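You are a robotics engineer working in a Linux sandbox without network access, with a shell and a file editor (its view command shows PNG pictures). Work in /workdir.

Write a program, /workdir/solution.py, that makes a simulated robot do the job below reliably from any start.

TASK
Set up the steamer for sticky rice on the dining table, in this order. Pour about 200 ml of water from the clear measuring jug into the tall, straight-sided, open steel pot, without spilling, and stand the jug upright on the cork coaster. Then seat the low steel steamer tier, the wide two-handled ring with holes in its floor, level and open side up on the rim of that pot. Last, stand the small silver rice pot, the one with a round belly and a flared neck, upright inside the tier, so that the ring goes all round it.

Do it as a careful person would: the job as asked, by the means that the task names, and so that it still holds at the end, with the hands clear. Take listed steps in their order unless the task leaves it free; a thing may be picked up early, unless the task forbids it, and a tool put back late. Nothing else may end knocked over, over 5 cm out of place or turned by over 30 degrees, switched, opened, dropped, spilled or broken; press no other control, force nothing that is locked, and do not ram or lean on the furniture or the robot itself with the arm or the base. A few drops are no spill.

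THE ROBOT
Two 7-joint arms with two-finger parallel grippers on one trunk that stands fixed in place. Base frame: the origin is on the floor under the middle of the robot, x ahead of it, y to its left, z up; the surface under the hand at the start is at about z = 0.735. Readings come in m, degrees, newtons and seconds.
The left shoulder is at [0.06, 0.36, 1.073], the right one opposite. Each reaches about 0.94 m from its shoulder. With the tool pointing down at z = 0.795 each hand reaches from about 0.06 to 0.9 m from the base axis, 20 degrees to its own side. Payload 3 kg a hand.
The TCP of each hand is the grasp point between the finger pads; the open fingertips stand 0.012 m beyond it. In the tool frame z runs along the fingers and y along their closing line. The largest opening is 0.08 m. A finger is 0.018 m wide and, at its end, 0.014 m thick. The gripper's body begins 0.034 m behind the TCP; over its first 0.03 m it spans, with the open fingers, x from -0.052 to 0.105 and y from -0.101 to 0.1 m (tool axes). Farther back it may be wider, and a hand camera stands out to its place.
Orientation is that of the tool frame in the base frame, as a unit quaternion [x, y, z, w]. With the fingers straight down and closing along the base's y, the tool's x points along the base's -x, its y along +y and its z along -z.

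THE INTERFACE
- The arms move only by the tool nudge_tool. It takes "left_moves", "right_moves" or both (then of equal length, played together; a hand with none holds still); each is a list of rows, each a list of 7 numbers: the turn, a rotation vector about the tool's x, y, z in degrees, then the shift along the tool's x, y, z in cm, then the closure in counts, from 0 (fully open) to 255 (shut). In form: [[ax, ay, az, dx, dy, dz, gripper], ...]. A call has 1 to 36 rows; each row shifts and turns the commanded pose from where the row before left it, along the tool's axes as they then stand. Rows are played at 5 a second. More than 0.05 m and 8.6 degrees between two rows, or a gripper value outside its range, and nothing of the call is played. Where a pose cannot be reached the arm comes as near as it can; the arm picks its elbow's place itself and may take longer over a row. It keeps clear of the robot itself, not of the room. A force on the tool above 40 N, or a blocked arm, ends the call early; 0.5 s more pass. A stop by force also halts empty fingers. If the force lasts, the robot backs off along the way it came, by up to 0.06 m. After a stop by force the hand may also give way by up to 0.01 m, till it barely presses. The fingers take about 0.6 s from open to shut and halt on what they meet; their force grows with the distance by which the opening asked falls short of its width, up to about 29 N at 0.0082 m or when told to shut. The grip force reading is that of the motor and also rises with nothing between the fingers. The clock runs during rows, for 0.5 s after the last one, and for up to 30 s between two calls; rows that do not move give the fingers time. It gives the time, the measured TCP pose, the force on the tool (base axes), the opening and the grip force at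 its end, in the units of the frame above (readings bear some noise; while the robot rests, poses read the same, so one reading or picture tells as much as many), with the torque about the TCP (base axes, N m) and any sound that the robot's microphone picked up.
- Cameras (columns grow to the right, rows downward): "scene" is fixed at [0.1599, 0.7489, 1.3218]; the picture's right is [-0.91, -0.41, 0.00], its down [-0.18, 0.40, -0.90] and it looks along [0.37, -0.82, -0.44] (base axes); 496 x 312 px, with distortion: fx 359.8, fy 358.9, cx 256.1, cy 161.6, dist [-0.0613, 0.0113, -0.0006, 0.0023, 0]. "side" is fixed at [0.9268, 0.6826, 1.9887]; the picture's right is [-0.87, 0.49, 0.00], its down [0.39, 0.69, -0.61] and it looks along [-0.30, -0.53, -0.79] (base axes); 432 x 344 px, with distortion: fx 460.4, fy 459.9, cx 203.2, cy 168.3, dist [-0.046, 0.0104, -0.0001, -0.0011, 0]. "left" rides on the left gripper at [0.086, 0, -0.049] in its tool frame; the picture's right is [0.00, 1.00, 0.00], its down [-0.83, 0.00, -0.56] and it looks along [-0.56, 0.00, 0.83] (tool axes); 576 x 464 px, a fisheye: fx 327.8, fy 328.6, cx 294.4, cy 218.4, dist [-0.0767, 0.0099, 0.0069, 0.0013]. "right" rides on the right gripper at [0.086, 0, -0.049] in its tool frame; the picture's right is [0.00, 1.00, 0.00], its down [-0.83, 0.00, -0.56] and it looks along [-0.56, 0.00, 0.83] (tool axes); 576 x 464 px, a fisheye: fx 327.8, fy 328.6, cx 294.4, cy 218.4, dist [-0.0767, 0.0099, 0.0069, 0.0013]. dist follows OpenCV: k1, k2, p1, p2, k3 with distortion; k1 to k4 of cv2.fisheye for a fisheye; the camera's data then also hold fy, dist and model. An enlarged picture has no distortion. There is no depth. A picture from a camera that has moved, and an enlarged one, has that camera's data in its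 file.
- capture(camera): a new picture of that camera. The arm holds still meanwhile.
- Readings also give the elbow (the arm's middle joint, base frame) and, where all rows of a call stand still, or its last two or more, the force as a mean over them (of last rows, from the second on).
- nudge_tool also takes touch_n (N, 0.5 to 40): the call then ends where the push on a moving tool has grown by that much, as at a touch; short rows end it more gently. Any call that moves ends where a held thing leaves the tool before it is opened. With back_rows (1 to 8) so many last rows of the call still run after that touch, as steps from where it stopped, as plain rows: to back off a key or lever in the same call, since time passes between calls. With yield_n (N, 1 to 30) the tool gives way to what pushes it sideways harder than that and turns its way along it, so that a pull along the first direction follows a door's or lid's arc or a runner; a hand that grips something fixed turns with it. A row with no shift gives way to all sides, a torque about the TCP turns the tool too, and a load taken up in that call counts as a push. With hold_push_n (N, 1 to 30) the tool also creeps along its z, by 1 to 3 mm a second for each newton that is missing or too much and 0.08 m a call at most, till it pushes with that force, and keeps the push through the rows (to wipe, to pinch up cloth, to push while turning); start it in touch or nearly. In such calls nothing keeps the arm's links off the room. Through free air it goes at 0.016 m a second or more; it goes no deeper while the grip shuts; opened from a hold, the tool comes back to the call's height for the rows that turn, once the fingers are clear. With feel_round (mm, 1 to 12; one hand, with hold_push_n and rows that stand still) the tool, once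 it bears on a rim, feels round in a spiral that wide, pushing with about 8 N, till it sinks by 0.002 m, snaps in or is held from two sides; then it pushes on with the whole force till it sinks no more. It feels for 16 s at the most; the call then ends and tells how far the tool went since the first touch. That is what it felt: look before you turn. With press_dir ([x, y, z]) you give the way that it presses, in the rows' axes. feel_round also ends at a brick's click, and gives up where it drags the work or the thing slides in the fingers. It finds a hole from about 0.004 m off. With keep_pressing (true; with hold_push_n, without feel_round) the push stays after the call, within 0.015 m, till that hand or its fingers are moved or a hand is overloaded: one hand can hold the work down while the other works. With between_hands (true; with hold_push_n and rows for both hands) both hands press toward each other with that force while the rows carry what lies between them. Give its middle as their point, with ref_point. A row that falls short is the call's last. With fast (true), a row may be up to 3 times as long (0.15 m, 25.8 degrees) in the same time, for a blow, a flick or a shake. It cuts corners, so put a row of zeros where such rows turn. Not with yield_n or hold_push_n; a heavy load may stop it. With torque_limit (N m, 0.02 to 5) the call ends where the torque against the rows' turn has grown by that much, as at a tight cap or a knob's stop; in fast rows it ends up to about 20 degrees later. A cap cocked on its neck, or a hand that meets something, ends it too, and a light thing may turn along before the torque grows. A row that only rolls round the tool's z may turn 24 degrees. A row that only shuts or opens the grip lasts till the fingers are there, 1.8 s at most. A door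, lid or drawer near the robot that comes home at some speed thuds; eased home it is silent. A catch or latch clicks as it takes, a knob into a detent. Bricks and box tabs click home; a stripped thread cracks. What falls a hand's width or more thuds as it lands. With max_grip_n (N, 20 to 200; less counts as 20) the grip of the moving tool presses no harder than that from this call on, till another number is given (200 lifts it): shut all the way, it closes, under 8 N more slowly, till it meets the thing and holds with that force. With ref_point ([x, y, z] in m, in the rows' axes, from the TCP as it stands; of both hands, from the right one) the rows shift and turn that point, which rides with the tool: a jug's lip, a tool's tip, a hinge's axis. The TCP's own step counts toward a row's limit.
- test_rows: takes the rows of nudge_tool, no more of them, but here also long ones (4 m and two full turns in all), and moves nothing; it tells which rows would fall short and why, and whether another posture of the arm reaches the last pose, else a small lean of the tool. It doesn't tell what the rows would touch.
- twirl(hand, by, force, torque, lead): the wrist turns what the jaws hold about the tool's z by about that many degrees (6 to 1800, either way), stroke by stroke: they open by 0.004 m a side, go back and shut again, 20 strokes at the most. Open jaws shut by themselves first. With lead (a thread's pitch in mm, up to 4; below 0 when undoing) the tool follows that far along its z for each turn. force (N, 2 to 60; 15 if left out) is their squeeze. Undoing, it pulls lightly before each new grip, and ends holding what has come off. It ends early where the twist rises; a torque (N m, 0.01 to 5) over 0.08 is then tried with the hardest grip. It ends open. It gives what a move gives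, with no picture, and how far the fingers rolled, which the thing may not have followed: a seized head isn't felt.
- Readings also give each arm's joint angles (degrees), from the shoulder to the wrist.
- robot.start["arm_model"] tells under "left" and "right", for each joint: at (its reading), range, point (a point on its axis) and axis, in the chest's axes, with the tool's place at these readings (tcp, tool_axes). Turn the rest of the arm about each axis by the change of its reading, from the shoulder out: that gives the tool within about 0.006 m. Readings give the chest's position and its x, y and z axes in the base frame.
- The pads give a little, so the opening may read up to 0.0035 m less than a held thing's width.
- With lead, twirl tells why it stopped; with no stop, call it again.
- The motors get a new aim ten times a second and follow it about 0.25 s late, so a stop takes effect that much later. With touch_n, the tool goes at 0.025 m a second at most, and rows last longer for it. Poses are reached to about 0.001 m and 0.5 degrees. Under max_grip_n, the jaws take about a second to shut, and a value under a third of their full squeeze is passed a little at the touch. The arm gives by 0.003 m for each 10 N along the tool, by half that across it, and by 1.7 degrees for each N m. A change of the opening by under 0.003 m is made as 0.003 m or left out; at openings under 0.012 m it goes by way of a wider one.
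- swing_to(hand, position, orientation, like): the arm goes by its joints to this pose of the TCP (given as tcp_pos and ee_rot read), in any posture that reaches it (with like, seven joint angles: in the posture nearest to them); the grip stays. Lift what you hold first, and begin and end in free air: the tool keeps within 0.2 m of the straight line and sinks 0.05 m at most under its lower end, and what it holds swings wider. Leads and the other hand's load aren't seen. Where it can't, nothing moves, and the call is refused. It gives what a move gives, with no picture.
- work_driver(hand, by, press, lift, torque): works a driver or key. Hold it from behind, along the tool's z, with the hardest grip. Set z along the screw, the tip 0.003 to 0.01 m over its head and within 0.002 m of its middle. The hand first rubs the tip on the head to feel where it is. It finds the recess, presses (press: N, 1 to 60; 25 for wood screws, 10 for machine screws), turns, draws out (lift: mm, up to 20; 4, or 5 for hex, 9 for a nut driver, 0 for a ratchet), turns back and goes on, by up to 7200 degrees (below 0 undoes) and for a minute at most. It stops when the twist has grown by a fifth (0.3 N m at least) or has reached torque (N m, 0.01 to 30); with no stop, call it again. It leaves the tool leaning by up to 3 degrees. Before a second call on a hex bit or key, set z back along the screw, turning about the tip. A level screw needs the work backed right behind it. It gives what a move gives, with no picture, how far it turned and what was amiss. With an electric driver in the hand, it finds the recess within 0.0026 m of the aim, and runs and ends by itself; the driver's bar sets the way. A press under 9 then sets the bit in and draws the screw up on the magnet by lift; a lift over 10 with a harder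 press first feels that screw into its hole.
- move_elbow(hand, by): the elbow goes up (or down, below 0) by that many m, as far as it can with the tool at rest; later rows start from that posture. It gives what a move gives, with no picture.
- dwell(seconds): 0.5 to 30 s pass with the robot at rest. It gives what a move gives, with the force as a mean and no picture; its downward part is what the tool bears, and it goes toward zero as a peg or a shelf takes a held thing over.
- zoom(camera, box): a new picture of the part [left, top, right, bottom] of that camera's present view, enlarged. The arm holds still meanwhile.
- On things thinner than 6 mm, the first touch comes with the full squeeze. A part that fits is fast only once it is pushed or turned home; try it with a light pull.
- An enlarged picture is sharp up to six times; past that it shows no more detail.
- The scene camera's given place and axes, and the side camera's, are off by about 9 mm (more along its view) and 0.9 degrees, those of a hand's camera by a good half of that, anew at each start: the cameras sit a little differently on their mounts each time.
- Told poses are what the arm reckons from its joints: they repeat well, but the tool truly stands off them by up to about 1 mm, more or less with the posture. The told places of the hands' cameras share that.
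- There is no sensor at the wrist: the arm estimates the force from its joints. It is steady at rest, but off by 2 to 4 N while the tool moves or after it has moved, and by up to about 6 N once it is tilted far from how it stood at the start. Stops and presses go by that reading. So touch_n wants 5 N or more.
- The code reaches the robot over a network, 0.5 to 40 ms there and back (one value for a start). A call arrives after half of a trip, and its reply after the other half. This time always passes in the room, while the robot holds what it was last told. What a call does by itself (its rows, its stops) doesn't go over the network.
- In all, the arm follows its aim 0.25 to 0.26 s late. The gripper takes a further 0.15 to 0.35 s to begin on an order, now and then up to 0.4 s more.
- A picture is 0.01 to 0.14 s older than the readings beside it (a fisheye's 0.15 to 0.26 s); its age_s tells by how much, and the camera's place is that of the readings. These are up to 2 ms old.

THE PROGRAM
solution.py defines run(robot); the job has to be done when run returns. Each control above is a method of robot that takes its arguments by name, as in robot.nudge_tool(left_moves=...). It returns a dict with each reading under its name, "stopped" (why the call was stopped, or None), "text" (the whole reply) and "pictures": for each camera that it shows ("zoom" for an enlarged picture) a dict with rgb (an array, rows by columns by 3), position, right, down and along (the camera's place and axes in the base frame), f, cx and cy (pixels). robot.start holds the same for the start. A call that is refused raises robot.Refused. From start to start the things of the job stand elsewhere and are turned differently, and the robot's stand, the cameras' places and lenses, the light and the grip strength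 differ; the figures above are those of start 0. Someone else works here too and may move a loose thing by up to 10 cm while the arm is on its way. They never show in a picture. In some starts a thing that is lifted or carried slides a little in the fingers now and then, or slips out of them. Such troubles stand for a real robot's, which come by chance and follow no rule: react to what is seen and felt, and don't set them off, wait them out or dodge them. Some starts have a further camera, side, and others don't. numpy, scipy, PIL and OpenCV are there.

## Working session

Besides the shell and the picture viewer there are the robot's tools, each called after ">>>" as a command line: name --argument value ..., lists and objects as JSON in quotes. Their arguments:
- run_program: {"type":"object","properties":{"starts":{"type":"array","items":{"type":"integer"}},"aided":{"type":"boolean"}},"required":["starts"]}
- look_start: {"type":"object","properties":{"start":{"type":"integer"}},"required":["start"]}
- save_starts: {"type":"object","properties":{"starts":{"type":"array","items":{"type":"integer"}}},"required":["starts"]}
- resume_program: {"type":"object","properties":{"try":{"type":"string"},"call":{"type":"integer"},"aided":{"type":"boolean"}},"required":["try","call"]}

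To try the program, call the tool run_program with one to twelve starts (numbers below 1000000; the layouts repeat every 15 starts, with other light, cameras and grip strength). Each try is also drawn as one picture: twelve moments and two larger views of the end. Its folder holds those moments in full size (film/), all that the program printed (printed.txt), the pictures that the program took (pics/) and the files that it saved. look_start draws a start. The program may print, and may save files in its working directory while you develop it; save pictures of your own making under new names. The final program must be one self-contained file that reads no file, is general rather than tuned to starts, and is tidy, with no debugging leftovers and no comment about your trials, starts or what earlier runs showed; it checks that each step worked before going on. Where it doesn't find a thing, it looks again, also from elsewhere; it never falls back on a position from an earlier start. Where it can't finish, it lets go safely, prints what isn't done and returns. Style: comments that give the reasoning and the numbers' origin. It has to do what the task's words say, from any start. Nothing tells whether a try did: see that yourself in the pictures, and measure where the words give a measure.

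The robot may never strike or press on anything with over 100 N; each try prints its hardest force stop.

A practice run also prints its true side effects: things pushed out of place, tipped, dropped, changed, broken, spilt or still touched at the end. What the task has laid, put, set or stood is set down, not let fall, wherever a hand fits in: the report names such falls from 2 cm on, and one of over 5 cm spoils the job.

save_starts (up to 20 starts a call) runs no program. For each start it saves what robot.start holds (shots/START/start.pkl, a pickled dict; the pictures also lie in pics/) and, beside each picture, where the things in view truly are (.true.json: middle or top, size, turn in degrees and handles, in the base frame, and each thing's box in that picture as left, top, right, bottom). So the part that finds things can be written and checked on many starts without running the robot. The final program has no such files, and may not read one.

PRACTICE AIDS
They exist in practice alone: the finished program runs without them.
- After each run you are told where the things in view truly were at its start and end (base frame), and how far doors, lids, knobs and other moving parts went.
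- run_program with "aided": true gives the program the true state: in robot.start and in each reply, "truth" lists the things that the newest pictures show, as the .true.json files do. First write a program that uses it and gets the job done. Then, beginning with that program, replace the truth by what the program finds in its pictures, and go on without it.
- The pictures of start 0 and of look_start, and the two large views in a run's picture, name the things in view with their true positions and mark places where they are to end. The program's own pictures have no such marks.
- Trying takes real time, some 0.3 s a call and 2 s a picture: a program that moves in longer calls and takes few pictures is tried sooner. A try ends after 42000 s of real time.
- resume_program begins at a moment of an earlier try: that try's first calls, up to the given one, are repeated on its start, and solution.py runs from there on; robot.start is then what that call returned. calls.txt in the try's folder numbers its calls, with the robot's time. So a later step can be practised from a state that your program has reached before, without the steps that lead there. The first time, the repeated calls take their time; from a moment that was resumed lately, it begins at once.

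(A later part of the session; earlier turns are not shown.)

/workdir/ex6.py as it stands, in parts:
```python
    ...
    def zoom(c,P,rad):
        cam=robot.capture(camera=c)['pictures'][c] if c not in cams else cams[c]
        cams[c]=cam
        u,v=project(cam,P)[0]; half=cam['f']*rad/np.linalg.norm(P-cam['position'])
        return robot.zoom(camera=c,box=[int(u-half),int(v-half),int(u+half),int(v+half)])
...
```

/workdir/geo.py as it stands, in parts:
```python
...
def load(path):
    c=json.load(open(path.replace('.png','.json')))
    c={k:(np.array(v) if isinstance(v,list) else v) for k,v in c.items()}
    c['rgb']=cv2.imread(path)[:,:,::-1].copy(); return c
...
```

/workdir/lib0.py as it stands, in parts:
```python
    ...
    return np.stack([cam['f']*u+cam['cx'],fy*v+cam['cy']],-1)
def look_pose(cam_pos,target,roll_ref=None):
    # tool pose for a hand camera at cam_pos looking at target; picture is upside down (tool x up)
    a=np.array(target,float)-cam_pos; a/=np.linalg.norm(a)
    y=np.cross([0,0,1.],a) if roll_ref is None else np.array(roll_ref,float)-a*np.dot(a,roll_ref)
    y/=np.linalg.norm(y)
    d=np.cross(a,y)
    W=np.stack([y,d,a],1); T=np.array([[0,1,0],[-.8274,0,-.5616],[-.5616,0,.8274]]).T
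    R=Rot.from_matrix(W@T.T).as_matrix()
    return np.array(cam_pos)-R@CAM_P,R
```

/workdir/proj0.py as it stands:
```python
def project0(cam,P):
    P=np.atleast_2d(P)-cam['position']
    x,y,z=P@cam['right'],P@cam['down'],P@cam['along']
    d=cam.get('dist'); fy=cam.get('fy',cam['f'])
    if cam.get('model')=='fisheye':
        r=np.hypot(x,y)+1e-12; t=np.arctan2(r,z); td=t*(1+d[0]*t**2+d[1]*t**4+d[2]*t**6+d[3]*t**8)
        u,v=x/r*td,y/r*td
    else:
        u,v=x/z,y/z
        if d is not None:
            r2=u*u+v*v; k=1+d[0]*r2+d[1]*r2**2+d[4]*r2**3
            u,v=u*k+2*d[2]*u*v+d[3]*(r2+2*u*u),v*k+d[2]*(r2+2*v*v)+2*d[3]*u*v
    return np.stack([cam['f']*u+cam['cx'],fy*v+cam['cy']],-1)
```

View /workdir/v/a.png

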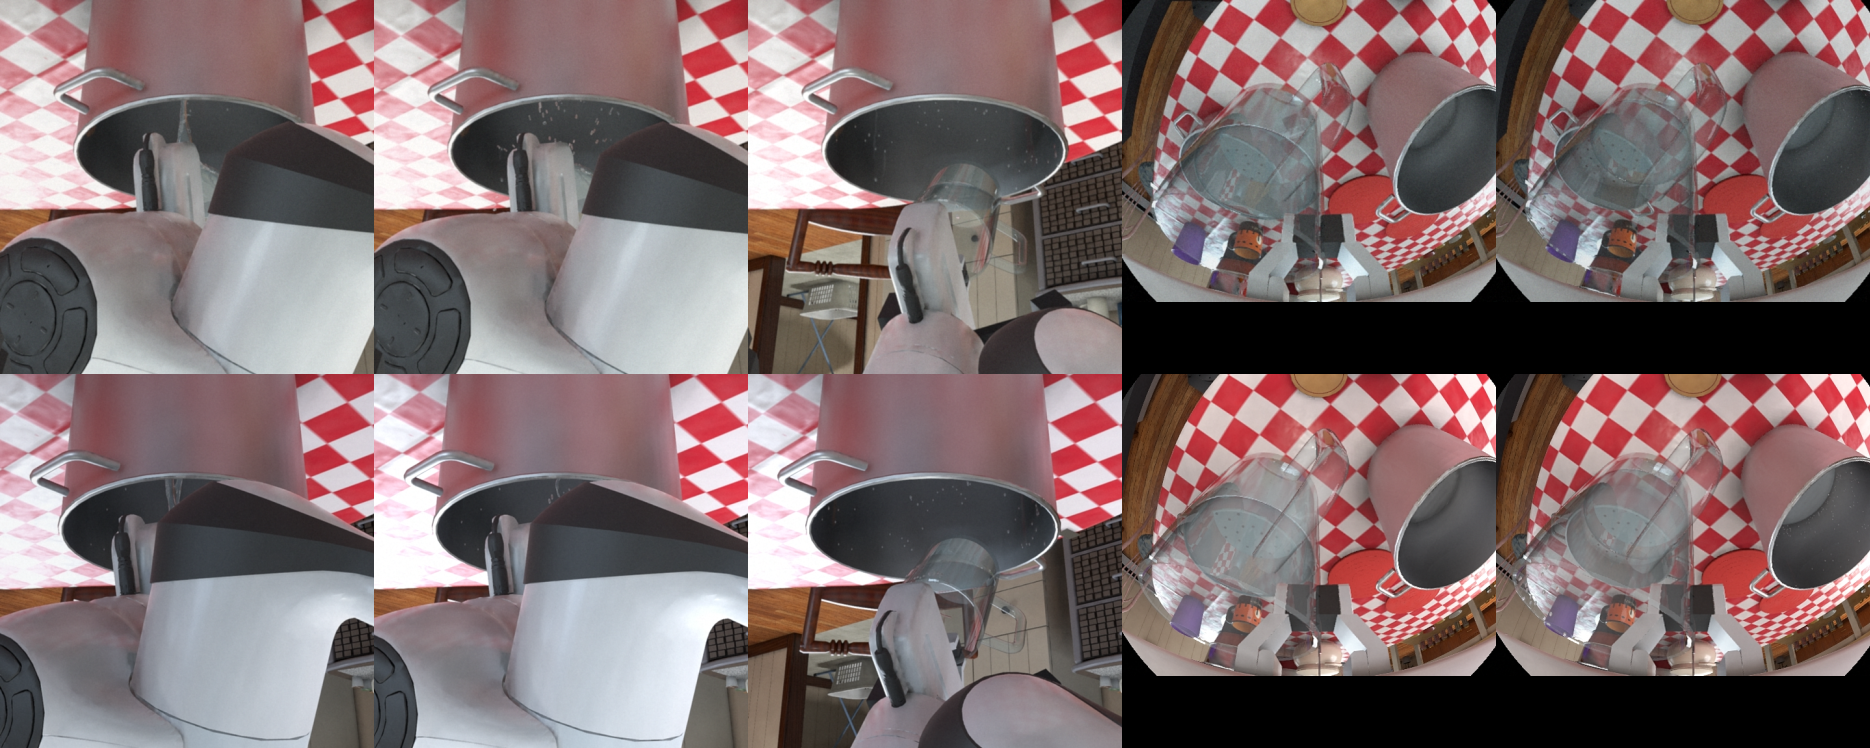

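```bash
cd /workdir; mkdir -p src; cat > src/a_base.py <<'E'
import cv2
import numpy as np
from scipy.optimize import brentq, least_squares, minimize
from scipy.spatial.transform import Rotation

# ----------------------------------------------------------------------------------------------
# The robot (figures from its data sheet) and the things (measured in rectified close pictures)
# ----------------------------------------------------------------------------------------------
UP = np.array([0.0, 0.0, 1.0])
TABLE_Z = 0.735
HANDS = ("left", "right")
SIDE = {"left": 1, "right": -1}
SHOULDER = {hand: np.array([0.06, 0.36 * SIDE[hand], 1.073]) for hand in HANDS}
TOOL_DOWN = np.diag([-1.0, 1.0, -1.0])          # fingers down, camera toward the robot
CAMERA_ON_TOOL = np.array([0.086, 0.0, -0.049])
CAMERA_PITCH = 34.2                             # degrees between the tool's z and the camera's view
ROW_S, MAX_ROWS = 0.2, 36
OPEN, SHUT = 0, 255
AJAR = 120                                      # 42 mm: 19 mm of play on each side of a thin wall


class Failure(Exception):
    """A step could not be done; the text says why."""


def turn(vector):
    """Rotation matrix of a rotation vector in degrees."""
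    return Rotation.from_rotvec(vector, degrees=True).as_matrix()


def heading(degrees):
    """Level unit vector(s) at this azimuth."""
    a = np.radians(degrees)
    return np.stack([np.cos(a), np.sin(a), np.zeros_like(a)], -1)


def azimuth(vector):
    return np.degrees(np.arctan2(vector[1], vector[0]))


def wrap(degrees):
    return (degrees + 180.0) % 360.0 - 180.0


class Pose:
    """A frame: its origin p and its axes R (columns) in the parent frame."""

    def __init__(self, p, R=np.eye(3)):
        self.p, self.R = np.array(p, float), R

    def __matmul__(self, other):
        return Pose(self.p + self.R @ other.p, self.R @ other.R)

    def inverse(self):
        return Pose(-self.R.T @ self.p, self.R.T)

    def apply(self, points):
        return points @ self.R.T + self.p

    def moved(self, shift):
        return Pose(self.p + shift, self.R)

    def at_height(self, z):
        return Pose([self.p[0], self.p[1], z], self.R)

    def tilt(self):
        """Degrees between the frame's z and the vertical."""
        return np.degrees(np.arccos(np.clip(abs(self.R[2, 2]), 0, 1)))

    def yaw(self):
        return azimuth(self.R[:, 0])


def upright(p, yaw=0.0):
    return Pose(p, turn(yaw * UP))


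def box_points(x0, x1, y0, y1, z0, z1):
    """Points about 1 cm apart on the faces of a box."""
    axes = [np.linspace(a, b, int((b - a) / 0.011) + 2) for a, b in ((x0, x1), (y0, y1), (z0, z1))]
    grid = np.stack(np.meshgrid(*axes, indexing="ij"), -1)
    face = np.ones(grid.shape[:3], bool)
    face[1:-1, 1:-1, 1:-1] = False
    return grid[face]


def tube_points(radius, z0, z1):
    """Points about 1 cm apart on the side of a cylinder about z."""
    ring = radius * heading(np.linspace(0, 360, int(2 * np.pi * radius / 0.011), endpoint=False))
    return np.vstack([ring + z * UP for z in np.linspace(z0, z1, int((z1 - z0) / 0.011) + 2)])


# The hand in the tool frame: body, camera with its stalk, the block opposite it, and the wrist.
HAND_POINTS = np.vstack([box_points(-0.032, 0.032, -0.101, 0.101, -0.11, -0.034),
                         box_points(0.03, 0.105, -0.02, 0.02, -0.11, -0.03),
                         box_points(-0.055, -0.03, -0.02, 0.02, -0.075, -0.034),
                         tube_points(0.06, -0.26, -0.11)])
FINGER_POINTS = box_points(-0.009, 0.009, -0.036, 0.036, -0.034, 0.012)


class Kind:
    """The shape of a round thing. Its frame lies in the middle of its top, x toward a handle."""

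    def __init__(self, name, height, radius, rim, foot, handle=(), handles=0, wall=None):
        self.name, self.height = name, height
        self.radius = radius                    # of the widest part of the body
        self.rim = rim                          # radii of the edges seen on its top
        self.foot = foot                        # radius of its lowest visible edge
        self.wall = wall                        # pinch: radius, depth under the rim, flare in degrees
        corners = np.reshape(handle, (-1, 3))   # along the middle of the handle's bar
        bar = [np.linspace(a, b, 6) for a, b in zip(corners, corners[1:])]
        self.bars = [b @ turn(180 * k * UP).T for k in range(handles) for b in bar]
        self.handles = handles
        self.points = np.vstack([tube_points(radius, -height, 0), *self.bars])


JUG = Kind("jug", 0.110, 0.043, (0.043, 0.0405), 0.0395, handles=1, wall=(0.0413, 0.012, 1.8),
           handle=[(0.043, 0, -0.013), (0.078, 0, -0.019), (0.077, 0, -0.076), (0.041, 0, -0.083)])
POT = Kind("pot", 0.190, 0.116, (0.116, 0.1115), 0.113, handles=2,
           handle=[(0.110, -0.030, -0.022), (0.157, -0.028, -0.014),
                   (0.157, 0.028, -0.014), (0.110, 0.030, -0.022)])
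TIER = Kind("tier", 0.078, 0.1165, (0.1165, 0.112), 0.114, handles=2, wall=(0.113, 0.020, 0.0),
            handle=[(0.110, -0.030, -0.018), (0.157, -0.028, -0.010),
                    (0.157, 0.028, -0.010), (0.110, 0.030, -0.018)])
RICE = Kind("rice pot", 0.143, 0.066, (0.057, 0.055), None, wall=(0.0525, 0.016, 12.5))
COASTER = Kind("coaster", 0.006, 0.047, (0.047, 0.041), None)


def standing(kind, xy, yaw=0.0, base=TABLE_Z):
    return upright([xy[0], xy[1], base + kind.height], yaw)


def clearance(points, things):
    """Least distance of the points from the things, taken as solid right down to the table."""
    least = 0.1
    for kind, pose in things.items():
        local = pose.inverse().apply(points)
        gap = np.hypot(local[:, 0], local[:, 1]) - kind.radius
        distance = np.hypot(np.maximum(gap, 0), np.maximum(local[:, 2], 0))
        least = min(least, distance.min())
        near = local[distance < 0.08]
        if kind.bars and len(near):
            offset = near[:, None] - np.vstack(kind.bars)
            offset[..., 2] = np.maximum(offset[..., 2], 0)
            least = min(least, np.linalg.norm(offset, axis=2).min() - 0.005)    # bars are 1 cm thick
    return least


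E
cat > src/b_arm.py <<'E'
# ----------------------------------------------------------------------------------------------
# Moving an arm
# ----------------------------------------------------------------------------------------------
def tool_pose(p, yaw=0.0, lean=(0.0, 0.0, 0.0)):
    """The tool pointing down, turned by yaw, then leant by a level rotation vector."""
    return Pose(p, turn(lean) @ turn(yaw * UP) @ TOOL_DOWN)


def camera_pose(eye, yaw, pitch):
    """The tool pose that puts its camera at eye, facing yaw, pitch degrees up from straight down."""
    pose = tool_pose(eye, yaw, (CAMERA_PITCH - pitch) * heading(yaw + 90.0))
    return pose.moved(-pose.R @ CAMERA_ON_TOOL)


class Arm:
    """One arm: smooth paths made of nudge_tool rows, the fingers, and what it can reach."""

    def __init__(self, robot, hand):
        self.robot, self.hand = robot, hand
        self.reading = robot.start
        self.grip = OPEN

    def read(self, name):
        return self.reading[f"{self.hand}_{name}"]

    def pose(self):
        return Pose(self.read("tcp_pos"), Rotation.from_quat(self.read("ee_rot")).as_matrix())

    def coordinates(self, pose):
        """Place, lean and yaw; the yaw is unwrapped so that paths never cross the wrist's stop."""
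        z = -pose.R[:, 2]
        axis = np.cross(UP, z)
        lean = axis * np.degrees(np.arctan2(np.linalg.norm(axis), z[2])) / (np.linalg.norm(axis) + 1e-12)
        yaw = azimuth((turn(-lean) @ pose.R @ TOOL_DOWN)[:, 0])
        middle = self.middle_yaw(pose.p)
        return np.array([*pose.p, *lean, middle + wrap(yaw - middle)])

    def middle_yaw(self, p):
        """The yaw at which the last joint (-209 to 119 degrees) is in the middle of its range."""
        return azimuth(p - SHOULDER[self.hand]) - 45.0 * SIDE[self.hand]

    def twist(self, pose):
        """Degrees from that middle; the joint has 164."""
        return abs(self.coordinates(pose)[6] - self.middle_yaw(pose.p))

    def spare_reach(self, pose):
        """Metres left before the arm is stretched. By the arm model the wrist's centre lies 0.207
        behind the TCP and 0.088 off the tool's axis, and upper arm and forearm add up to 0.719."""
        to_wrist = pose.p - 0.207 * pose.R[:, 2] - SHOULDER[self.hand]
        along = to_wrist @ pose.R[:, 2]
        across = np.linalg.norm(to_wrist - along * pose.R[:, 2])
        return 0.719 - np.hypot(along, across - 0.088)

    def rows(self, start, poses):
        rows = []
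        for pose in poses:
            step = start.inverse() @ pose
            rotation = Rotation.from_matrix(step.R).as_rotvec(degrees=True)
            rows.append([*map(float, rotation), *map(float, 100 * step.p), self.grip])
            start = pose
        return rows

    def sample(self, path, speed, turn_speed, ramp=0.6):
        """The path as poses one row apart, grouped in calls that each ease in and out."""
        knots = np.array([self.coordinates(pose) for pose in [self.pose(), *path]])
        step = np.diff(knots, axis=0)
        turned = np.linalg.norm(step[:, 3:6], axis=1) + np.abs(step[:, 6])
        lasts = np.maximum(np.linalg.norm(step[:, :3], axis=1) / speed, turned / turn_speed)
        times = np.concatenate([[0], np.cumsum(lasts + 1e-6)])
        count = int(times[-1] / (MAX_ROWS * ROW_S - ramp - 3 * ROW_S)) + 1
        span = times[-1] / count
        n = int(np.ceil((span + ramp) / ROW_S))
        t = (np.arange(n) + 0.5) * ROW_S
        pace = np.minimum(1, np.minimum(t, n * ROW_S - t) / ramp)
        share = np.cumsum(pace) / pace.sum()
        calls = [np.stack([np.interp(span * (k + share), times, c) for c in knots.T], 1)
                 for k in range(count)]
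        return [[tool_pose(c[:3], c[6], c[3:6]) for c in call] for call in calls]

    def play(self, rows, **options):
        self.reading = self.robot.nudge_tool(**{f"{self.hand}_moves": rows}, **options)
        return self.reading["stopped"]

    def go(self, *path, speed=0.2, turn_speed=38.0, **options):
        """Follow the path; return why it was stopped, or None."""
        for poses in self.sample(path, speed, turn_speed):
            stopped = self.play(self.rows(self.pose(), poses), **options)
            if stopped:
                return stopped
        return None

    def miss(self, goal):
        """How far the tool is from the goal, a degree counting as 2 mm."""
        error = self.pose().inverse() @ goal
        angle = np.degrees(Rotation.from_matrix(error.R).magnitude())
        return max(np.linalg.norm(error.p), 0.002 * angle)

    def move(self, *path, **options):
        """Follow the path to its end, or fail."""
        stopped = self.go(*path, **options)
        if not stopped and self.miss(path[-1]) > 0.004:
            stopped = self.go(path[-1], speed=0.05, turn_speed=15.0)
        if stopped or self.miss(path[-1]) > 0.01:
            raise Failure(f"the {self.hand} arm did not get there ({stopped or 'out of reach'})")

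    def can_follow(self, *path):
        """Ask the robot whether the arm could follow this path from where it stands."""
        knots = [self.coordinates(pose) for pose in [self.pose(), *path]]
        poses = []
        for a, b in zip(knots, knots[1:]):      # in turns of under 60 degrees, to keep their sense
            n = int(np.abs(b - a)[3:].max() / 60) + 1
            poses += [tool_pose(c[:3], c[6], c[3:6]) for c in np.linspace(a, b, n + 1)[1:]]
        reply = self.robot.test_rows(**{f"{self.hand}_moves": self.rows(self.pose(), poses)})
        return "would fall short" not in reply["text"]

    def set_grip(self, counts):
        self.grip = counts
        self.play([[0, 0, 0, 0, 0, 0, counts]] * 3)

    def rest(self, seconds):
        self.reading = self.robot.dwell(seconds=seconds)


def pinch(kind, pose, where, side):
    """The tool pose that pinches the thing's wall at this azimuth, with the pads flat on it.
    side says whether the thing's middle lies toward the tool's +y or -y."""
    radius, depth, flare = kind.wall
    out = heading(where)
    return tool_pose(pose.p + radius * out - depth * UP, where + 90.0 * side, flare * np.cross(UP, out))


E
cat > ex7.py <<'E'
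import pickle
def run(robot):
    arms={h:Arm(robot,h) for h in HANDS}
    th={t['name']:t for t in robot.start['truth']}
    names={JUG:'measuring jug',POT:'steamer pot',TIER:'steamer tier',RICE:'sticky rice pot',COASTER:'cork coaster'}
    W={}
    for k,n in names.items():
        t=th[n]; c=np.array(t['centre'])-(0.022*heading(t['yaw']) if k is JUG else 0)
        W[k]=standing(k,c,t['yaw'])
    D={'truth':th,'start':{h:robot.start['pictures'][h] for h in HANDS}}
    def shot(a,tag,zoom=None):
        a.rest(0.5)
        c=robot.capture(camera=a.hand)['pictures'][a.hand]; c['tcp']=(a.pose().p,a.pose().R); D.setdefault(tag,{})[a.hand]=c
        if zoom is not None:
            P,rad=zoom; u,v=project0(c,P)[0]; half=c['f']*rad/np.linalg.norm(P-c['position'])
            D.setdefault(tag+'_zoom',{})[a.hand]=robot.zoom(camera=a.hand,box=[int(max(0,u-half)),int(max(0,v-half)),int(u+half),int(v+half)])['pictures']['zoom']
    for h,a in arms.items():
        a.move(tool_pose([0.42,0.45*SIDE[h],1.2],0))
    for h,a in arms.items():
        s=SIDE[h]
        a.move(tool_pose([0.62,0.15*s,1.17],-90*s)); shot(a,'C')
        a.move(tool_pose([0.58,0.12*s,1.17],40*s)); shot(a,'D')
        a.move(camera_pose([0.5,0.17*s,1.22],0,0)); shot(a,'B',(W[JUG].p-0.04*UP,0.11))
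        a.move(tool_pose([0.42,0.45*SIDE[h],1.2],0))
    rng=np.random.default_rng(int(1e4*robot.start['left_tcp_pos'][0]))
    for k,h in ((JUG,'left'),(RICE,'left'),(TIER,'right')):
        a=arms[h]
        while True:
            g=pinch(k,W[k],rng.uniform(0,360),rng.choice([-1,1]))
            if a.twist(g)<110 and a.spare_reach(g.moved(0.16*UP))>0.02 and clearance(g.apply(HAND_POINTS),{q:v for q,v in W.items() if q is not k})>0.015: break
        if k is JUG:
            a.move(camera_pose(W[k].p+0.26*UP,0,0)); shot(a,'jugtop',(W[JUG].p,0.1))
        if k is TIER: arms['left'].move(tool_pose([0.42,0.45,1.2],0))
        a.move(g.at_height(1.05)); a.move(g.moved(0.15*UP)); shot(a,k.name+'_hover')
        a.move(g.moved(0.05*UP)); shot(a,k.name+'_near')
        a.move(g.at_height(1.05))
    pickle.dump(D,open('data.pkl','wb'))
E
python3 - <<'E'
s=open('/workdir/lib0.py').read()
i=s.index('def project'); j=s.index('def look_pose')
open('/workdir/proj0.py','w').write(s[i:j].replace('def project','def project0'))
E
cat src/a_base.py src/b_arm.py proj0.py ex7.py > solution.py; python3 -c "import solution"
```

```text
(no output)
```

>>> run_program --starts '[16,18,20]' --aided true

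```text
start 16: the program ran to its end; ended at 80 s after 53 calls; force stops 0; side effects: none; picture: runs/008_start16/film.png
truly, at the start (base frame, m): measuring jug middle [0.527, 0.082, 0.79], turned 95.0 degrees; steamer pot middle [0.74, 0.13, 0.83], turned 90.0 degrees; cork coaster middle [0.395, 0.114, 0.738], turned -3.0 degrees; steamer tier middle [0.516, -0.241, 0.774], turned 8.0 degrees; sticky rice pot middle [0.504, 0.284, 0.806], turned -112.0 degrees
truly, at the end (base frame, m): measuring jug middle [0.527, 0.082, 0.79], turned 95.0 degrees; steamer pot middle [0.74, 0.13, 0.83], turned 90.0 degrees; cork coaster middle [0.395, 0.114, 0.738], turned -3.0 degrees; steamer tier middle [0.516, -0.241, 0.774], turned 8.0 degrees; sticky rice pot middle [0.504, 0.284, 0.806], turned -112.0 degrees; autumn mug middle [0.688, -0.489, 0.788], turned -130.0 degrees; plastic box lid middle [0.725, -0.625, 0.988], turned 130.0 degrees; round trivet middle [0.872, -0.139, 0.739], turned 90.0 degrees

start 18: the program ran to its end; ended at 85 s after 53 calls; force stops 0; side effects: none; picture: runs/008_start18/film.png
truly, at the start (base frame, m): measuring jug middle [0.454, -0.035, 0.79], turned -15.0 degrees; steamer pot middle [0.74, 0.08, 0.83], turned 90.0 degrees; cork coaster middle [0.46, 0.09, 0.738], turned 90.0 degrees; steamer tier middle [0.56, -0.27, 0.774], turned 90.0 degrees; sticky rice pot middle [0.479, 0.227, 0.806], turned 100.0 degrees
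truly, at the end (base frame, m): measuring jug middle [0.454, -0.035, 0.79], turned -15.0 degrees; steamer pot middle [0.74, 0.08, 0.83], turned 90.0 degrees; cork coaster middle [0.46, 0.09, 0.738], turned 90.0 degrees; steamer tier middle [0.56, -0.27, 0.774], turned 90.0 degrees; sticky rice pot middle [0.479, 0.227, 0.806], turned 100.0 degrees; round trivet middle [0.872, -0.189, 0.739], turned 90.0 degrees

start 20: the program ran to its end; ended at 79 s after 53 calls; force stops 0; side effects: none; picture: runs/008_start20/film.png
truly, at the start (base frame, m): measuring jug middle [0.418, -0.07, 0.79], turned -134.0 degrees; steamer pot middle [0.74, 0.08, 0.83], turned 90.0 degrees; cork coaster middle [0.46, 0.09, 0.738], turned 90.0 degrees; steamer tier middle [0.431, -0.404, 0.774], turned 99.0 degrees; sticky rice pot middle [0.509, 0.247, 0.806], turned 108.0 degrees
truly, at the end (base frame, m): measuring jug middle [0.418, -0.07, 0.79], turned -134.0 degrees; steamer pot middle [0.74, 0.08, 0.83], turned 90.0 degrees; cork coaster middle [0.46, 0.09, 0.738], turned 90.0 degrees; steamer tier middle [0.431, -0.404, 0.774], turned 99.0 degrees; sticky rice pot middle [0.509, 0.247, 0.806], turned 108.0 degrees; oilcloth clip middle [0.332, -0.63, 0.723], turned 90.0 degrees; plastic box lid middle [0.725, -0.675, 0.988], turned 130.0 degrees; plastic tub middle [0.545, -0.76, 0.805], turned 90.0 degrees; autumn mug middle [0.688, -0.539, 0.788], turned -130.0 degrees
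```

>>> run_program --starts '[17,21,22,25,26,28,29]' --aided true

```text
start 17: the program ran to its end; ended at 88 s after 53 calls; force stops 0; side effects: none; picture: runs/009_start17/film.png
truly, at the start (base frame, m): measuring jug middle [0.5, 0.09, 0.79], turned 90.0 degrees; steamer pot middle [0.717, 0.199, 0.83], turned -95.0 degrees; cork coaster middle [0.46, 0.19, 0.738], turned 90.0 degrees; steamer tier middle [0.427, -0.199, 0.774], turned 73.0 degrees; sticky rice pot middle [0.489, 0.333, 0.806], turned 177.0 degrees
truly, at the end (base frame, m): measuring jug middle [0.5, 0.09, 0.79], turned 90.0 degrees; steamer pot middle [0.717, 0.199, 0.83], turned -95.0 degrees; cork coaster middle [0.46, 0.19, 0.738], turned 90.0 degrees; steamer tier middle [0.427, -0.199, 0.774], turned 73.0 degrees; sticky rice pot middle [0.489, 0.333, 0.806], turned 177.0 degrees

start 21: the program ran to its end; ended at 79 s after 53 calls; force stops 0; side effects: none; picture: runs/009_start21/film.png
truly, at the start (base frame, m): measuring jug middle [0.449, -0.047, 0.79], turned 143.0 degrees; steamer pot middle [0.74, 0.08, 0.83], turned 90.0 degrees; cork coaster middle [0.46, 0.09, 0.738], turned 90.0 degrees; steamer tier middle [0.441, -0.335, 0.774], turned -107.0 degrees; sticky rice pot middle [0.599, 0.339, 0.806], turned 68.0 degrees
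truly, at the end (base frame, m): measuring jug middle [0.449, -0.047, 0.79], turned 143.0 degrees; steamer pot middle [0.74, 0.08, 0.83], turned 90.0 degrees; cork coaster middle [0.46, 0.09, 0.738], turned 90.0 degrees; steamer tier middle [0.441, -0.335, 0.774], turned -107.0 degrees; sticky rice pot middle [0.599, 0.339, 0.806], turned 68.0 degrees; plastic box lid middle [0.725, -0.675, 0.988], turned 130.0 degrees; oilcloth clip middle [0.332, -0.63, 0.723], turned 90.0 degrees; autumn mug middle [0.688, -0.539, 0.788], turned -130.0 degrees; plastic tub middle [0.545, -0.76, 0.805], turned 90.0 degrees

start 22: the program ran to its end; ended at 84 s after 53 calls; force stops 0; side effects: none; picture: runs/009_start22/film.png
truly, at the start (base frame, m): measuring jug middle [0.55, -0.01, 0.79], turned 90.0 degrees; steamer pot middle [0.79, 0.08, 0.83], turned 90.0 degrees; cork coaster middle [0.51, 0.09, 0.738], turned 90.0 degrees; steamer tier middle [0.454, -0.379, 0.774], turned 86.0 degrees; sticky rice pot middle [0.541, 0.228, 0.806], turned -14.0 degrees
truly, at the end (base frame, m): measuring jug middle [0.55, -0.01, 0.79], turned 90.0 degrees; steamer pot middle [0.79, 0.08, 0.83], turned 90.0 degrees; cork coaster middle [0.51, 0.09, 0.738], turned 90.0 degrees; steamer tier middle [0.482, -0.456, 0.774], turned 85.0 degrees; sticky rice pot middle [0.541, 0.228, 0.806], turned -14.0 degrees; oilcloth clip middle [0.382, -0.63, 0.723], turned 90.0 degrees

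start 25: the program ran to its end; ended at 77 s after 53 calls; force stops 0; side effects: none; picture: runs/009_start25/film.png
truly, at the start (base frame, m): measuring jug middle [0.522, 0.075, 0.79], turned -68.0 degrees; steamer pot middle [0.74, 0.13, 0.83], turned 90.0 degrees; cork coaster middle [0.392, -0.012, 0.738], turned -98.0 degrees; steamer tier middle [0.426, -0.234, 0.774], turned -3.0 degrees; sticky rice pot middle [0.535, 0.291, 0.806], turned 7.0 degrees
truly, at the end (base frame, m): measuring jug middle [0.522, 0.075, 0.79], turned -68.0 degrees; steamer pot middle [0.74, 0.13, 0.83], turned 90.0 degrees; cork coaster middle [0.392, -0.012, 0.738], turned -98.0 degrees; steamer tier middle [0.426, -0.234, 0.774], turned -3.0 degrees; sticky rice pot middle [0.535, 0.291, 0.806], turned 7.0 degrees; autumn mug middle [0.688, -0.489, 0.788], turned -130.0 degrees; plastic box lid middle [0.725, -0.625, 0.988], turned 130.0 degrees; oilcloth clip middle [0.332, -0.58, 0.723], turned 90.0 degrees

start 26: the program ran to its end; ended at 86 s after 53 calls; force stops 0; side effects: none; picture: runs/009_start26/film.png
truly, at the start (base frame, m): measuring jug middle [0.55, 0.04, 0.79], turned 90.0 degrees; steamer pot middle [0.79, 0.13, 0.83], turned 90.0 degrees; cork coaster middle [0.51, 0.14, 0.738], turned 90.0 degrees; steamer tier middle [0.527, -0.206, 0.774], turned 162.0 degrees; sticky rice pot middle [0.684, 0.385, 0.806], turned 167.0 degrees
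truly, at the end (base frame, m): measuring jug middle [0.55, 0.04, 0.79], turned 90.0 degrees; steamer pot middle [0.79, 0.13, 0.83], turned 90.0 degrees; cork coaster middle [0.51, 0.14, 0.738], turned 90.0 degrees; steamer tier middle [0.527, -0.206, 0.774], turned 162.0 degrees; sticky rice pot middle [0.684, 0.385, 0.806], turned 167.0 degrees; round trivet middle [0.922, -0.139, 0.739], turned 90.0 degrees

start 28: the program ran to its end; ended at 84 s after 53 calls; force stops 0; side effects: none; picture: runs/009_start28/film.png
truly, at the start (base frame, m): measuring jug middle [0.46, 0.005, 0.79], turned 10.0 degrees; steamer pot middle [0.69, 0.13, 0.83], turned 90.0 degrees; cork coaster middle [0.41, 0.14, 0.738], turned 90.0 degrees; steamer tier middle [0.553, -0.23, 0.774], turned 90.0 degrees; sticky rice pot middle [0.481, 0.33, 0.806], turned 80.0 degrees
truly, at the end (base frame, m): measuring jug middle [0.46, 0.005, 0.79], turned 10.0 degrees; steamer pot middle [0.69, 0.13, 0.83], turned 90.0 degrees; cork coaster middle [0.41, 0.14, 0.738], turned 90.0 degrees; steamer tier middle [0.553, -0.23, 0.774], turned 90.0 degrees; sticky rice pot middle [0.481, 0.33, 0.806], turned 80.0 degrees; round trivet middle [0.822, -0.139, 0.739], turned 90.0 degrees; autumn mug middle [0.638, -0.489, 0.788], turned -130.0 degrees; plastic box lid middle [0.675, -0.625, 0.988], turned 130.0 degrees; paper towel stand middle [0.898, -0.415, 0.887], turned 130.0 degrees

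start 29: the program ran to its end; ended at 84 s after 53 calls; force stops 0; side effects: none; picture: runs/009_start29/film.png
truly, at the start (base frame, m): measuring jug middle [0.417, 0.017, 0.79], turned -172.0 degrees; steamer pot middle [0.74, 0.13, 0.83], turned 90.0 degrees; cork coaster middle [0.46, 0.14, 0.738], turned 90.0 degrees; steamer tier middle [0.537, -0.205, 0.774], turned 11.0 degrees; sticky rice pot middle [0.54, 0.26, 0.806], turned 90.0 degrees
truly, at the end (base frame, m): measuring jug middle [0.417, 0.017, 0.79], turned -172.0 degrees; steamer pot middle [0.74, 0.13, 0.83], turned 90.0 degrees; cork coaster middle [0.46, 0.14, 0.738], turned 90.0 degrees; steamer tier middle [0.537, -0.205, 0.774], turned 11.0 degrees; sticky rice pot middle [0.54, 0.26, 0.806], turned 90.0 degrees; round trivet middle [0.872, -0.139, 0.739], turned 90.0 degrees
```

```bash
cd /workdir; ls runs/008_start16; python3 - <<'E'
import pickle,numpy as np,cv2
D=pickle.load(open('runs/008_start18/data.pkl','rb'))
ims=[]
for t in ['C','D','B','B_zoom','jugtop_zoom','jug_hover','jug_near','rice pot_hover','rice pot_near','tier_hover','tier_near']:
    for h,c in D[t].items():
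        im=np.zeros((464,576,3),np.uint8); r=c['rgb']; s=min(464/r.shape[0],1); r=cv2.resize(r,None,fx=s,fy=s); im[:r.shape[0],:r.shape[1]]=r
        cv2.putText(im,t+' '+h,(5,20),0,0.7,(0,255,0),2); ims.append(cv2.resize(im,None,fx=.66,fy=.66,interpolation=cv2.INTER_AREA))
while len(ims)%5: ims.append(ims[0]*0)
cv2.imwrite('v/a.png',np.vstack([np.hstack(ims[i:i+5]) for i in range(0,len(ims),5)])[:,:,::-1])
E
```

```text
calls.txt
data.pkl
film
film.png
pics
printed.txt
solution.py
```

View /workdir/v/a.png

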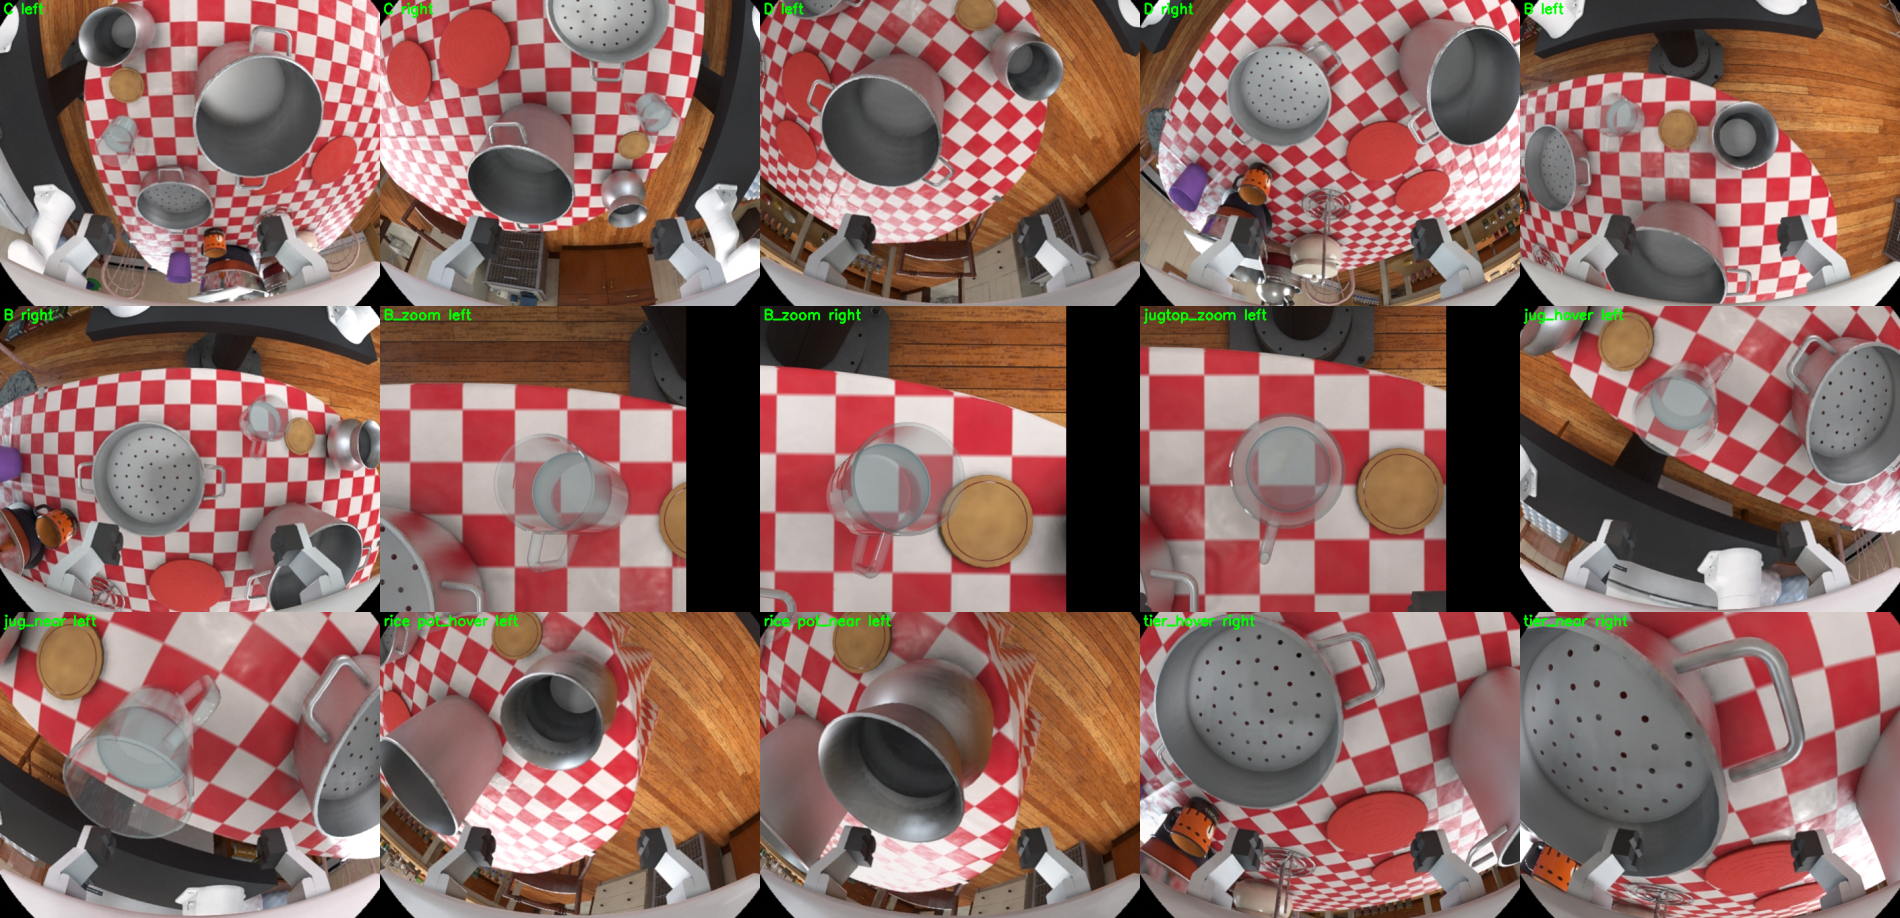

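```bash
cd /workdir; cat > src/c_see.py <<'E'
# ----------------------------------------------------------------------------------------------
# Pictures from the hands' cameras
# ----------------------------------------------------------------------------------------------
class View:
    """A picture with its camera. mount is the camera's true frame within the told one."""

    def __init__(self, picture, mount=Pose((0, 0, 0))):
        self.rgb = picture["rgb"].astype(np.float32)
        axes = np.stack([picture["right"], picture["down"], picture["along"]], 1)
        self.told = Pose(picture["position"], Rotation.from_matrix(axes).as_matrix())
        self.camera = self.told @ mount
        self.focal = np.array([picture["f"], picture.get("fy", picture["f"])])
        self.middle = np.array([picture["cx"], picture["cy"]])
        self.fisheye = picture["dist"] if picture.get("model") == "fisheye" else None
        self.edge_maps = {}

    def project(self, points):
        """Pixels of the points, and which of them the picture shows."""
        local = (points - self.camera.p) @ self.camera.R
        flat, depth = local[..., :2], local[..., 2]
        if self.fisheye is None:
            flat = flat / np.maximum(depth, 1e-3)[..., None]
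        else:
            off = np.hypot(flat[..., 0], flat[..., 1]) + 1e-9
            angle = np.arctan2(off, depth)
            bent = angle * np.polyval([*self.fisheye[::-1], 1.0], angle ** 2)
            flat = flat * (bent / off)[..., None]
        pixels = flat * self.focal + self.middle
        rows, columns = self.rgb.shape[:2]
        seen = (pixels > 2).all(-1) & (pixels < [columns - 3, rows - 3]).all(-1)
        # The gripper's body hides all beyond 30 degrees down the picture; the lens ends at 58.
        seen &= (local[..., 1] < 0.58 * depth) & (depth > 0.53 * np.linalg.norm(local, axis=-1))
        return pixels, seen

    def sample(self, image, pixels):
        """Values of an image of this picture's size at these pixels, interpolated."""
        rows, columns = image.shape[:2]
        u = np.clip(pixels[..., 0], 0, columns - 1.001)
        v = np.clip(pixels[..., 1], 0, rows - 1.001)
        i, j = v.astype(int), u.astype(int)
        a, b = (v - i)[..., None], (u - j)[..., None]
        return ((1 - a) * ((1 - b) * image[i, j] + b * image[i, j + 1])
                + a * ((1 - b) * image[i + 1, j] + b * image[i + 1, j + 1]))

    def edge_map(self, blur, faint):
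        """Per pixel, the edge's direction as a doubled-angle vector whose length levels off at 1
        for slopes well over faint (grey levels a pixel): so faint glass counts like bold cloth."""
        if (blur, faint) not in self.edge_maps:
            smooth = cv2.GaussianBlur(self.rgb, (0, 0), 0.7)
            gx = cv2.Scharr(smooth, -1, 1, 0, scale=1 / 32)
            gy = cv2.Scharr(smooth, -1, 0, 1, scale=1 / 32)
            xx, yy, xy = (gx * gx).mean(2), (gy * gy).mean(2), (gx * gy).mean(2)
            edges = np.dstack([xx - yy, 2 * xy]) / (xx + yy + faint ** 2)[..., None]
            self.edge_maps[blur, faint] = cv2.GaussianBlur(edges, (0, 0), blur) if blur else edges
        return self.edge_maps[blur, faint]

    def edge_match(self, points, tangents, blur, faint):
        """For points of a curve: 1 where an edge runs along it, -1 across it, 0 if none or unseen."""
        pixels, seen = self.project(points)
        way = self.project(points + 1e-3 * tangents)[0] - pixels
        du, dv = way[..., 0], way[..., 1]
        edges = self.sample(self.edge_map(blur, faint), pixels)
        match = (edges[..., 0] * (dv * dv - du * du) - edges[..., 1] * 2 * du * dv) / (du * du + dv * dv + 1e-12)
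        return match * seen, seen

    def cloth_corners(self):
        """Where the cloth's checks meet, on the table as this view puts it."""
        step = 0.002                            # about one pixel at the survey's height
        x, y = np.meshgrid(np.arange(0.25, 1.05, step), np.arange(-0.65, 0.65, step))
        plane = np.dstack([x, y, np.full_like(x, TABLE_Z)])
        pixels, seen = self.project(plane)
        seen &= np.linalg.norm(plane - self.camera.p, axis=2) < 0.75     # farther off they smear
        colour = self.sample(self.rgb, pixels).astype(np.float32)
        grey = colour[..., 1] / (colour[..., 0] + 10)                    # white 0.95, red 0.2
        smooth = cv2.GaussianBlur(grey, (0, 0), 3)
        saddle = cv2.Sobel(smooth, -1, 1, 1) ** 2 - cv2.Sobel(smooth, -1, 2, 0) * cv2.Sobel(smooth, -1, 0, 2)
        peaks = (saddle == cv2.dilate(saddle, np.ones((15, 15)))) & (saddle > 2e-3)
        peaks &= cv2.erode(seen.astype(np.uint8), np.ones((21, 21)), borderValue=0) > 0
        found = np.argwhere(peaks)[:, None, ::-1].astype(np.float32)
        if not len(found):
            return np.zeros((0, 3))
        found = cv2.cornerSubPix(grey, np.ascontiguousarray(found), (5, 5), (-1, -1),
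                                 (cv2.TERM_CRITERIA_COUNT, 10, 0))[:, 0]
        # A true crossing looks the same when turned half round; the edge of a thing doesn't.
        patches = [cv2.getRectSubPix(grey, (15, 15), tuple(map(float, c))) for c in found]
        true = [np.corrcoef(p.ravel(), p[::-1, ::-1].ravel())[0, 1] > 0.95 for p in patches]
        return plane[0, 0] + step * np.pad(found[true], ((0, 0), (0, 1)))


def calibrate(views):
    """Find how each hand's camera really sits (off by some 5 mm and 0.5 degrees): the mounts
    under which all views agree on where the cloth's corners are. views: (hand, View) pairs."""
    corners = [view.cloth_corners() for _, view in views]
    which = np.concatenate([[k] * len(c) for k, c in enumerate(corners)]).astype(int)
    rays = [(c - view.told.p) @ view.told.R for c, (_, view) in zip(corners, views)]

    def mounts(x):
        return {hand: Pose(0.005 * m[:3], turn(0.5 * m[3:])) for hand, m in zip(HANDS, x.reshape(2, 6))}

    def on_table(x):
        mount, places = mounts(x), []
        for ray, (hand, view) in zip(rays, views):
            camera = view.told @ mount[hand]
            way = ray @ camera.R.T
            places.append(camera.p[:2] + way[:, :2] * (TABLE_Z - camera.p[2]) / way[:, 2:])
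        return np.vstack(places)

    def errors(x, i, j):
        places = on_table(x)
        return np.concatenate([(places[i] - places[j]).ravel() / 0.001, x])

    x = np.zeros(12)
    for gate in (0.025, 0.005):                 # first under half a check, then tight
        places = on_table(x)
        close = np.linalg.norm(places[:, None] - places, axis=2) < gate
        i, j = np.nonzero(close & (which[:, None] < which))
        x = least_squares(errors, x, args=(i, j), loss="soft_l1").x
    return mounts(x), len(i), np.median(np.abs(errors(x, i, j))), x


E
cat > dev.py <<'E'
import pickle,glob,time,sys
exec(''.join(open(f).read() for f in sorted(glob.glob('/workdir/src/[abc]_*.py'))))
NAMES={JUG:'measuring jug',POT:'steamer pot',TIER:'steamer tier',RICE:'sticky rice pot',COASTER:'cork coaster'}
def world(th):
    return {k:standing(k,np.array(th[n]['centre'])-(0.022*heading(th[n]['yaw']) if k is JUG else 0),th[n]['yaw']) for k,n in NAMES.items()}
def datasets():
    for f in sorted(glob.glob('/workdir/runs/00[89]_*/data.pkl')):
        yield f.split('/')[-2],pickle.load(open(f,'rb'))
np.set_printoptions(precision=1,suppress=True,linewidth=200)
E
cat > t1.py <<'E'
from dev import *
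M={}
for n,D in datasets():
    t=time.time()
    views=[(h,View(D[tag][h])) for tag in ('start','C','D','B') for h in HANDS]
    m,N,e,x=calibrate(views); M[n]={h:(m[h].p,m[h].R) for h in HANDS}
    print(n,N,round(e,2),x*np.tile([5,5,5,.5,.5,.5],2),round(time.time()-t,1))
pickle.dump(M,open('mounts.pkl','wb'))
E
python3 t1.py
```

```text
008_start16 618 0.32 [ 0.8  1.6  7.5  0.1 -0.1  0.7  6.3  6.  -4.6 -0.2  0.1  0.2] 0.7
008_start18 559 0.31 [ 6.8 -3.7 -6.2  0.1 -0.2  0.4  1.3 -5.7  0.2 -0.3 -0.2 -0.7] 0.6
008_start20 792 0.22 [ 0.3  6.2  1.8 -0.2  0.   0.2  6.4 -1.3 -2.2 -0.  -0.3  0.2] 0.6
009_start17 785 0.3 [-0.9  3.6 -6.2  0.5 -0.6 -0.5  0.4  9.9  8.7 -0.4 -0.3  0.4] 0.6
009_start21 713 0.26 [-2.2  1.1  5.4  0.3  0.1 -0.9  2.8 -5.4 10.4 -0.1  0.5  0.6] 0.6
009_start22 712 0.38 [ 5.   1.7 -0.5  0.4  0.2 -0.3  0.8 -0.8  0.2 -0.3 -0.1  0.1] 0.6
009_start25 708 0.41 [ 2.5  3.2 -1.4 -0.3  0.3 -0.   6.9  2.3  2.5 -0.2  0.2  0.2] 0.6
009_start26 668 0.26 [ 3.7  4.2 -3.5 -0.1  0.4  0.4  5.9  4.3  0.8 -0.1 -0.6  0.1] 0.6
009_start28 513 0.19 [-3.4  1.2 10.8 -0.2 -0.2  0.5  7.8 -0.7 -4.1  0.4 -0.  -0.1] 0.6
009_start29 541 0.24 [-1.6  2.2  4.1 -0.1  0.1 -0.2  3.8 -3.2  0.9  0.2  0.8 -0.1] 0.6
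```

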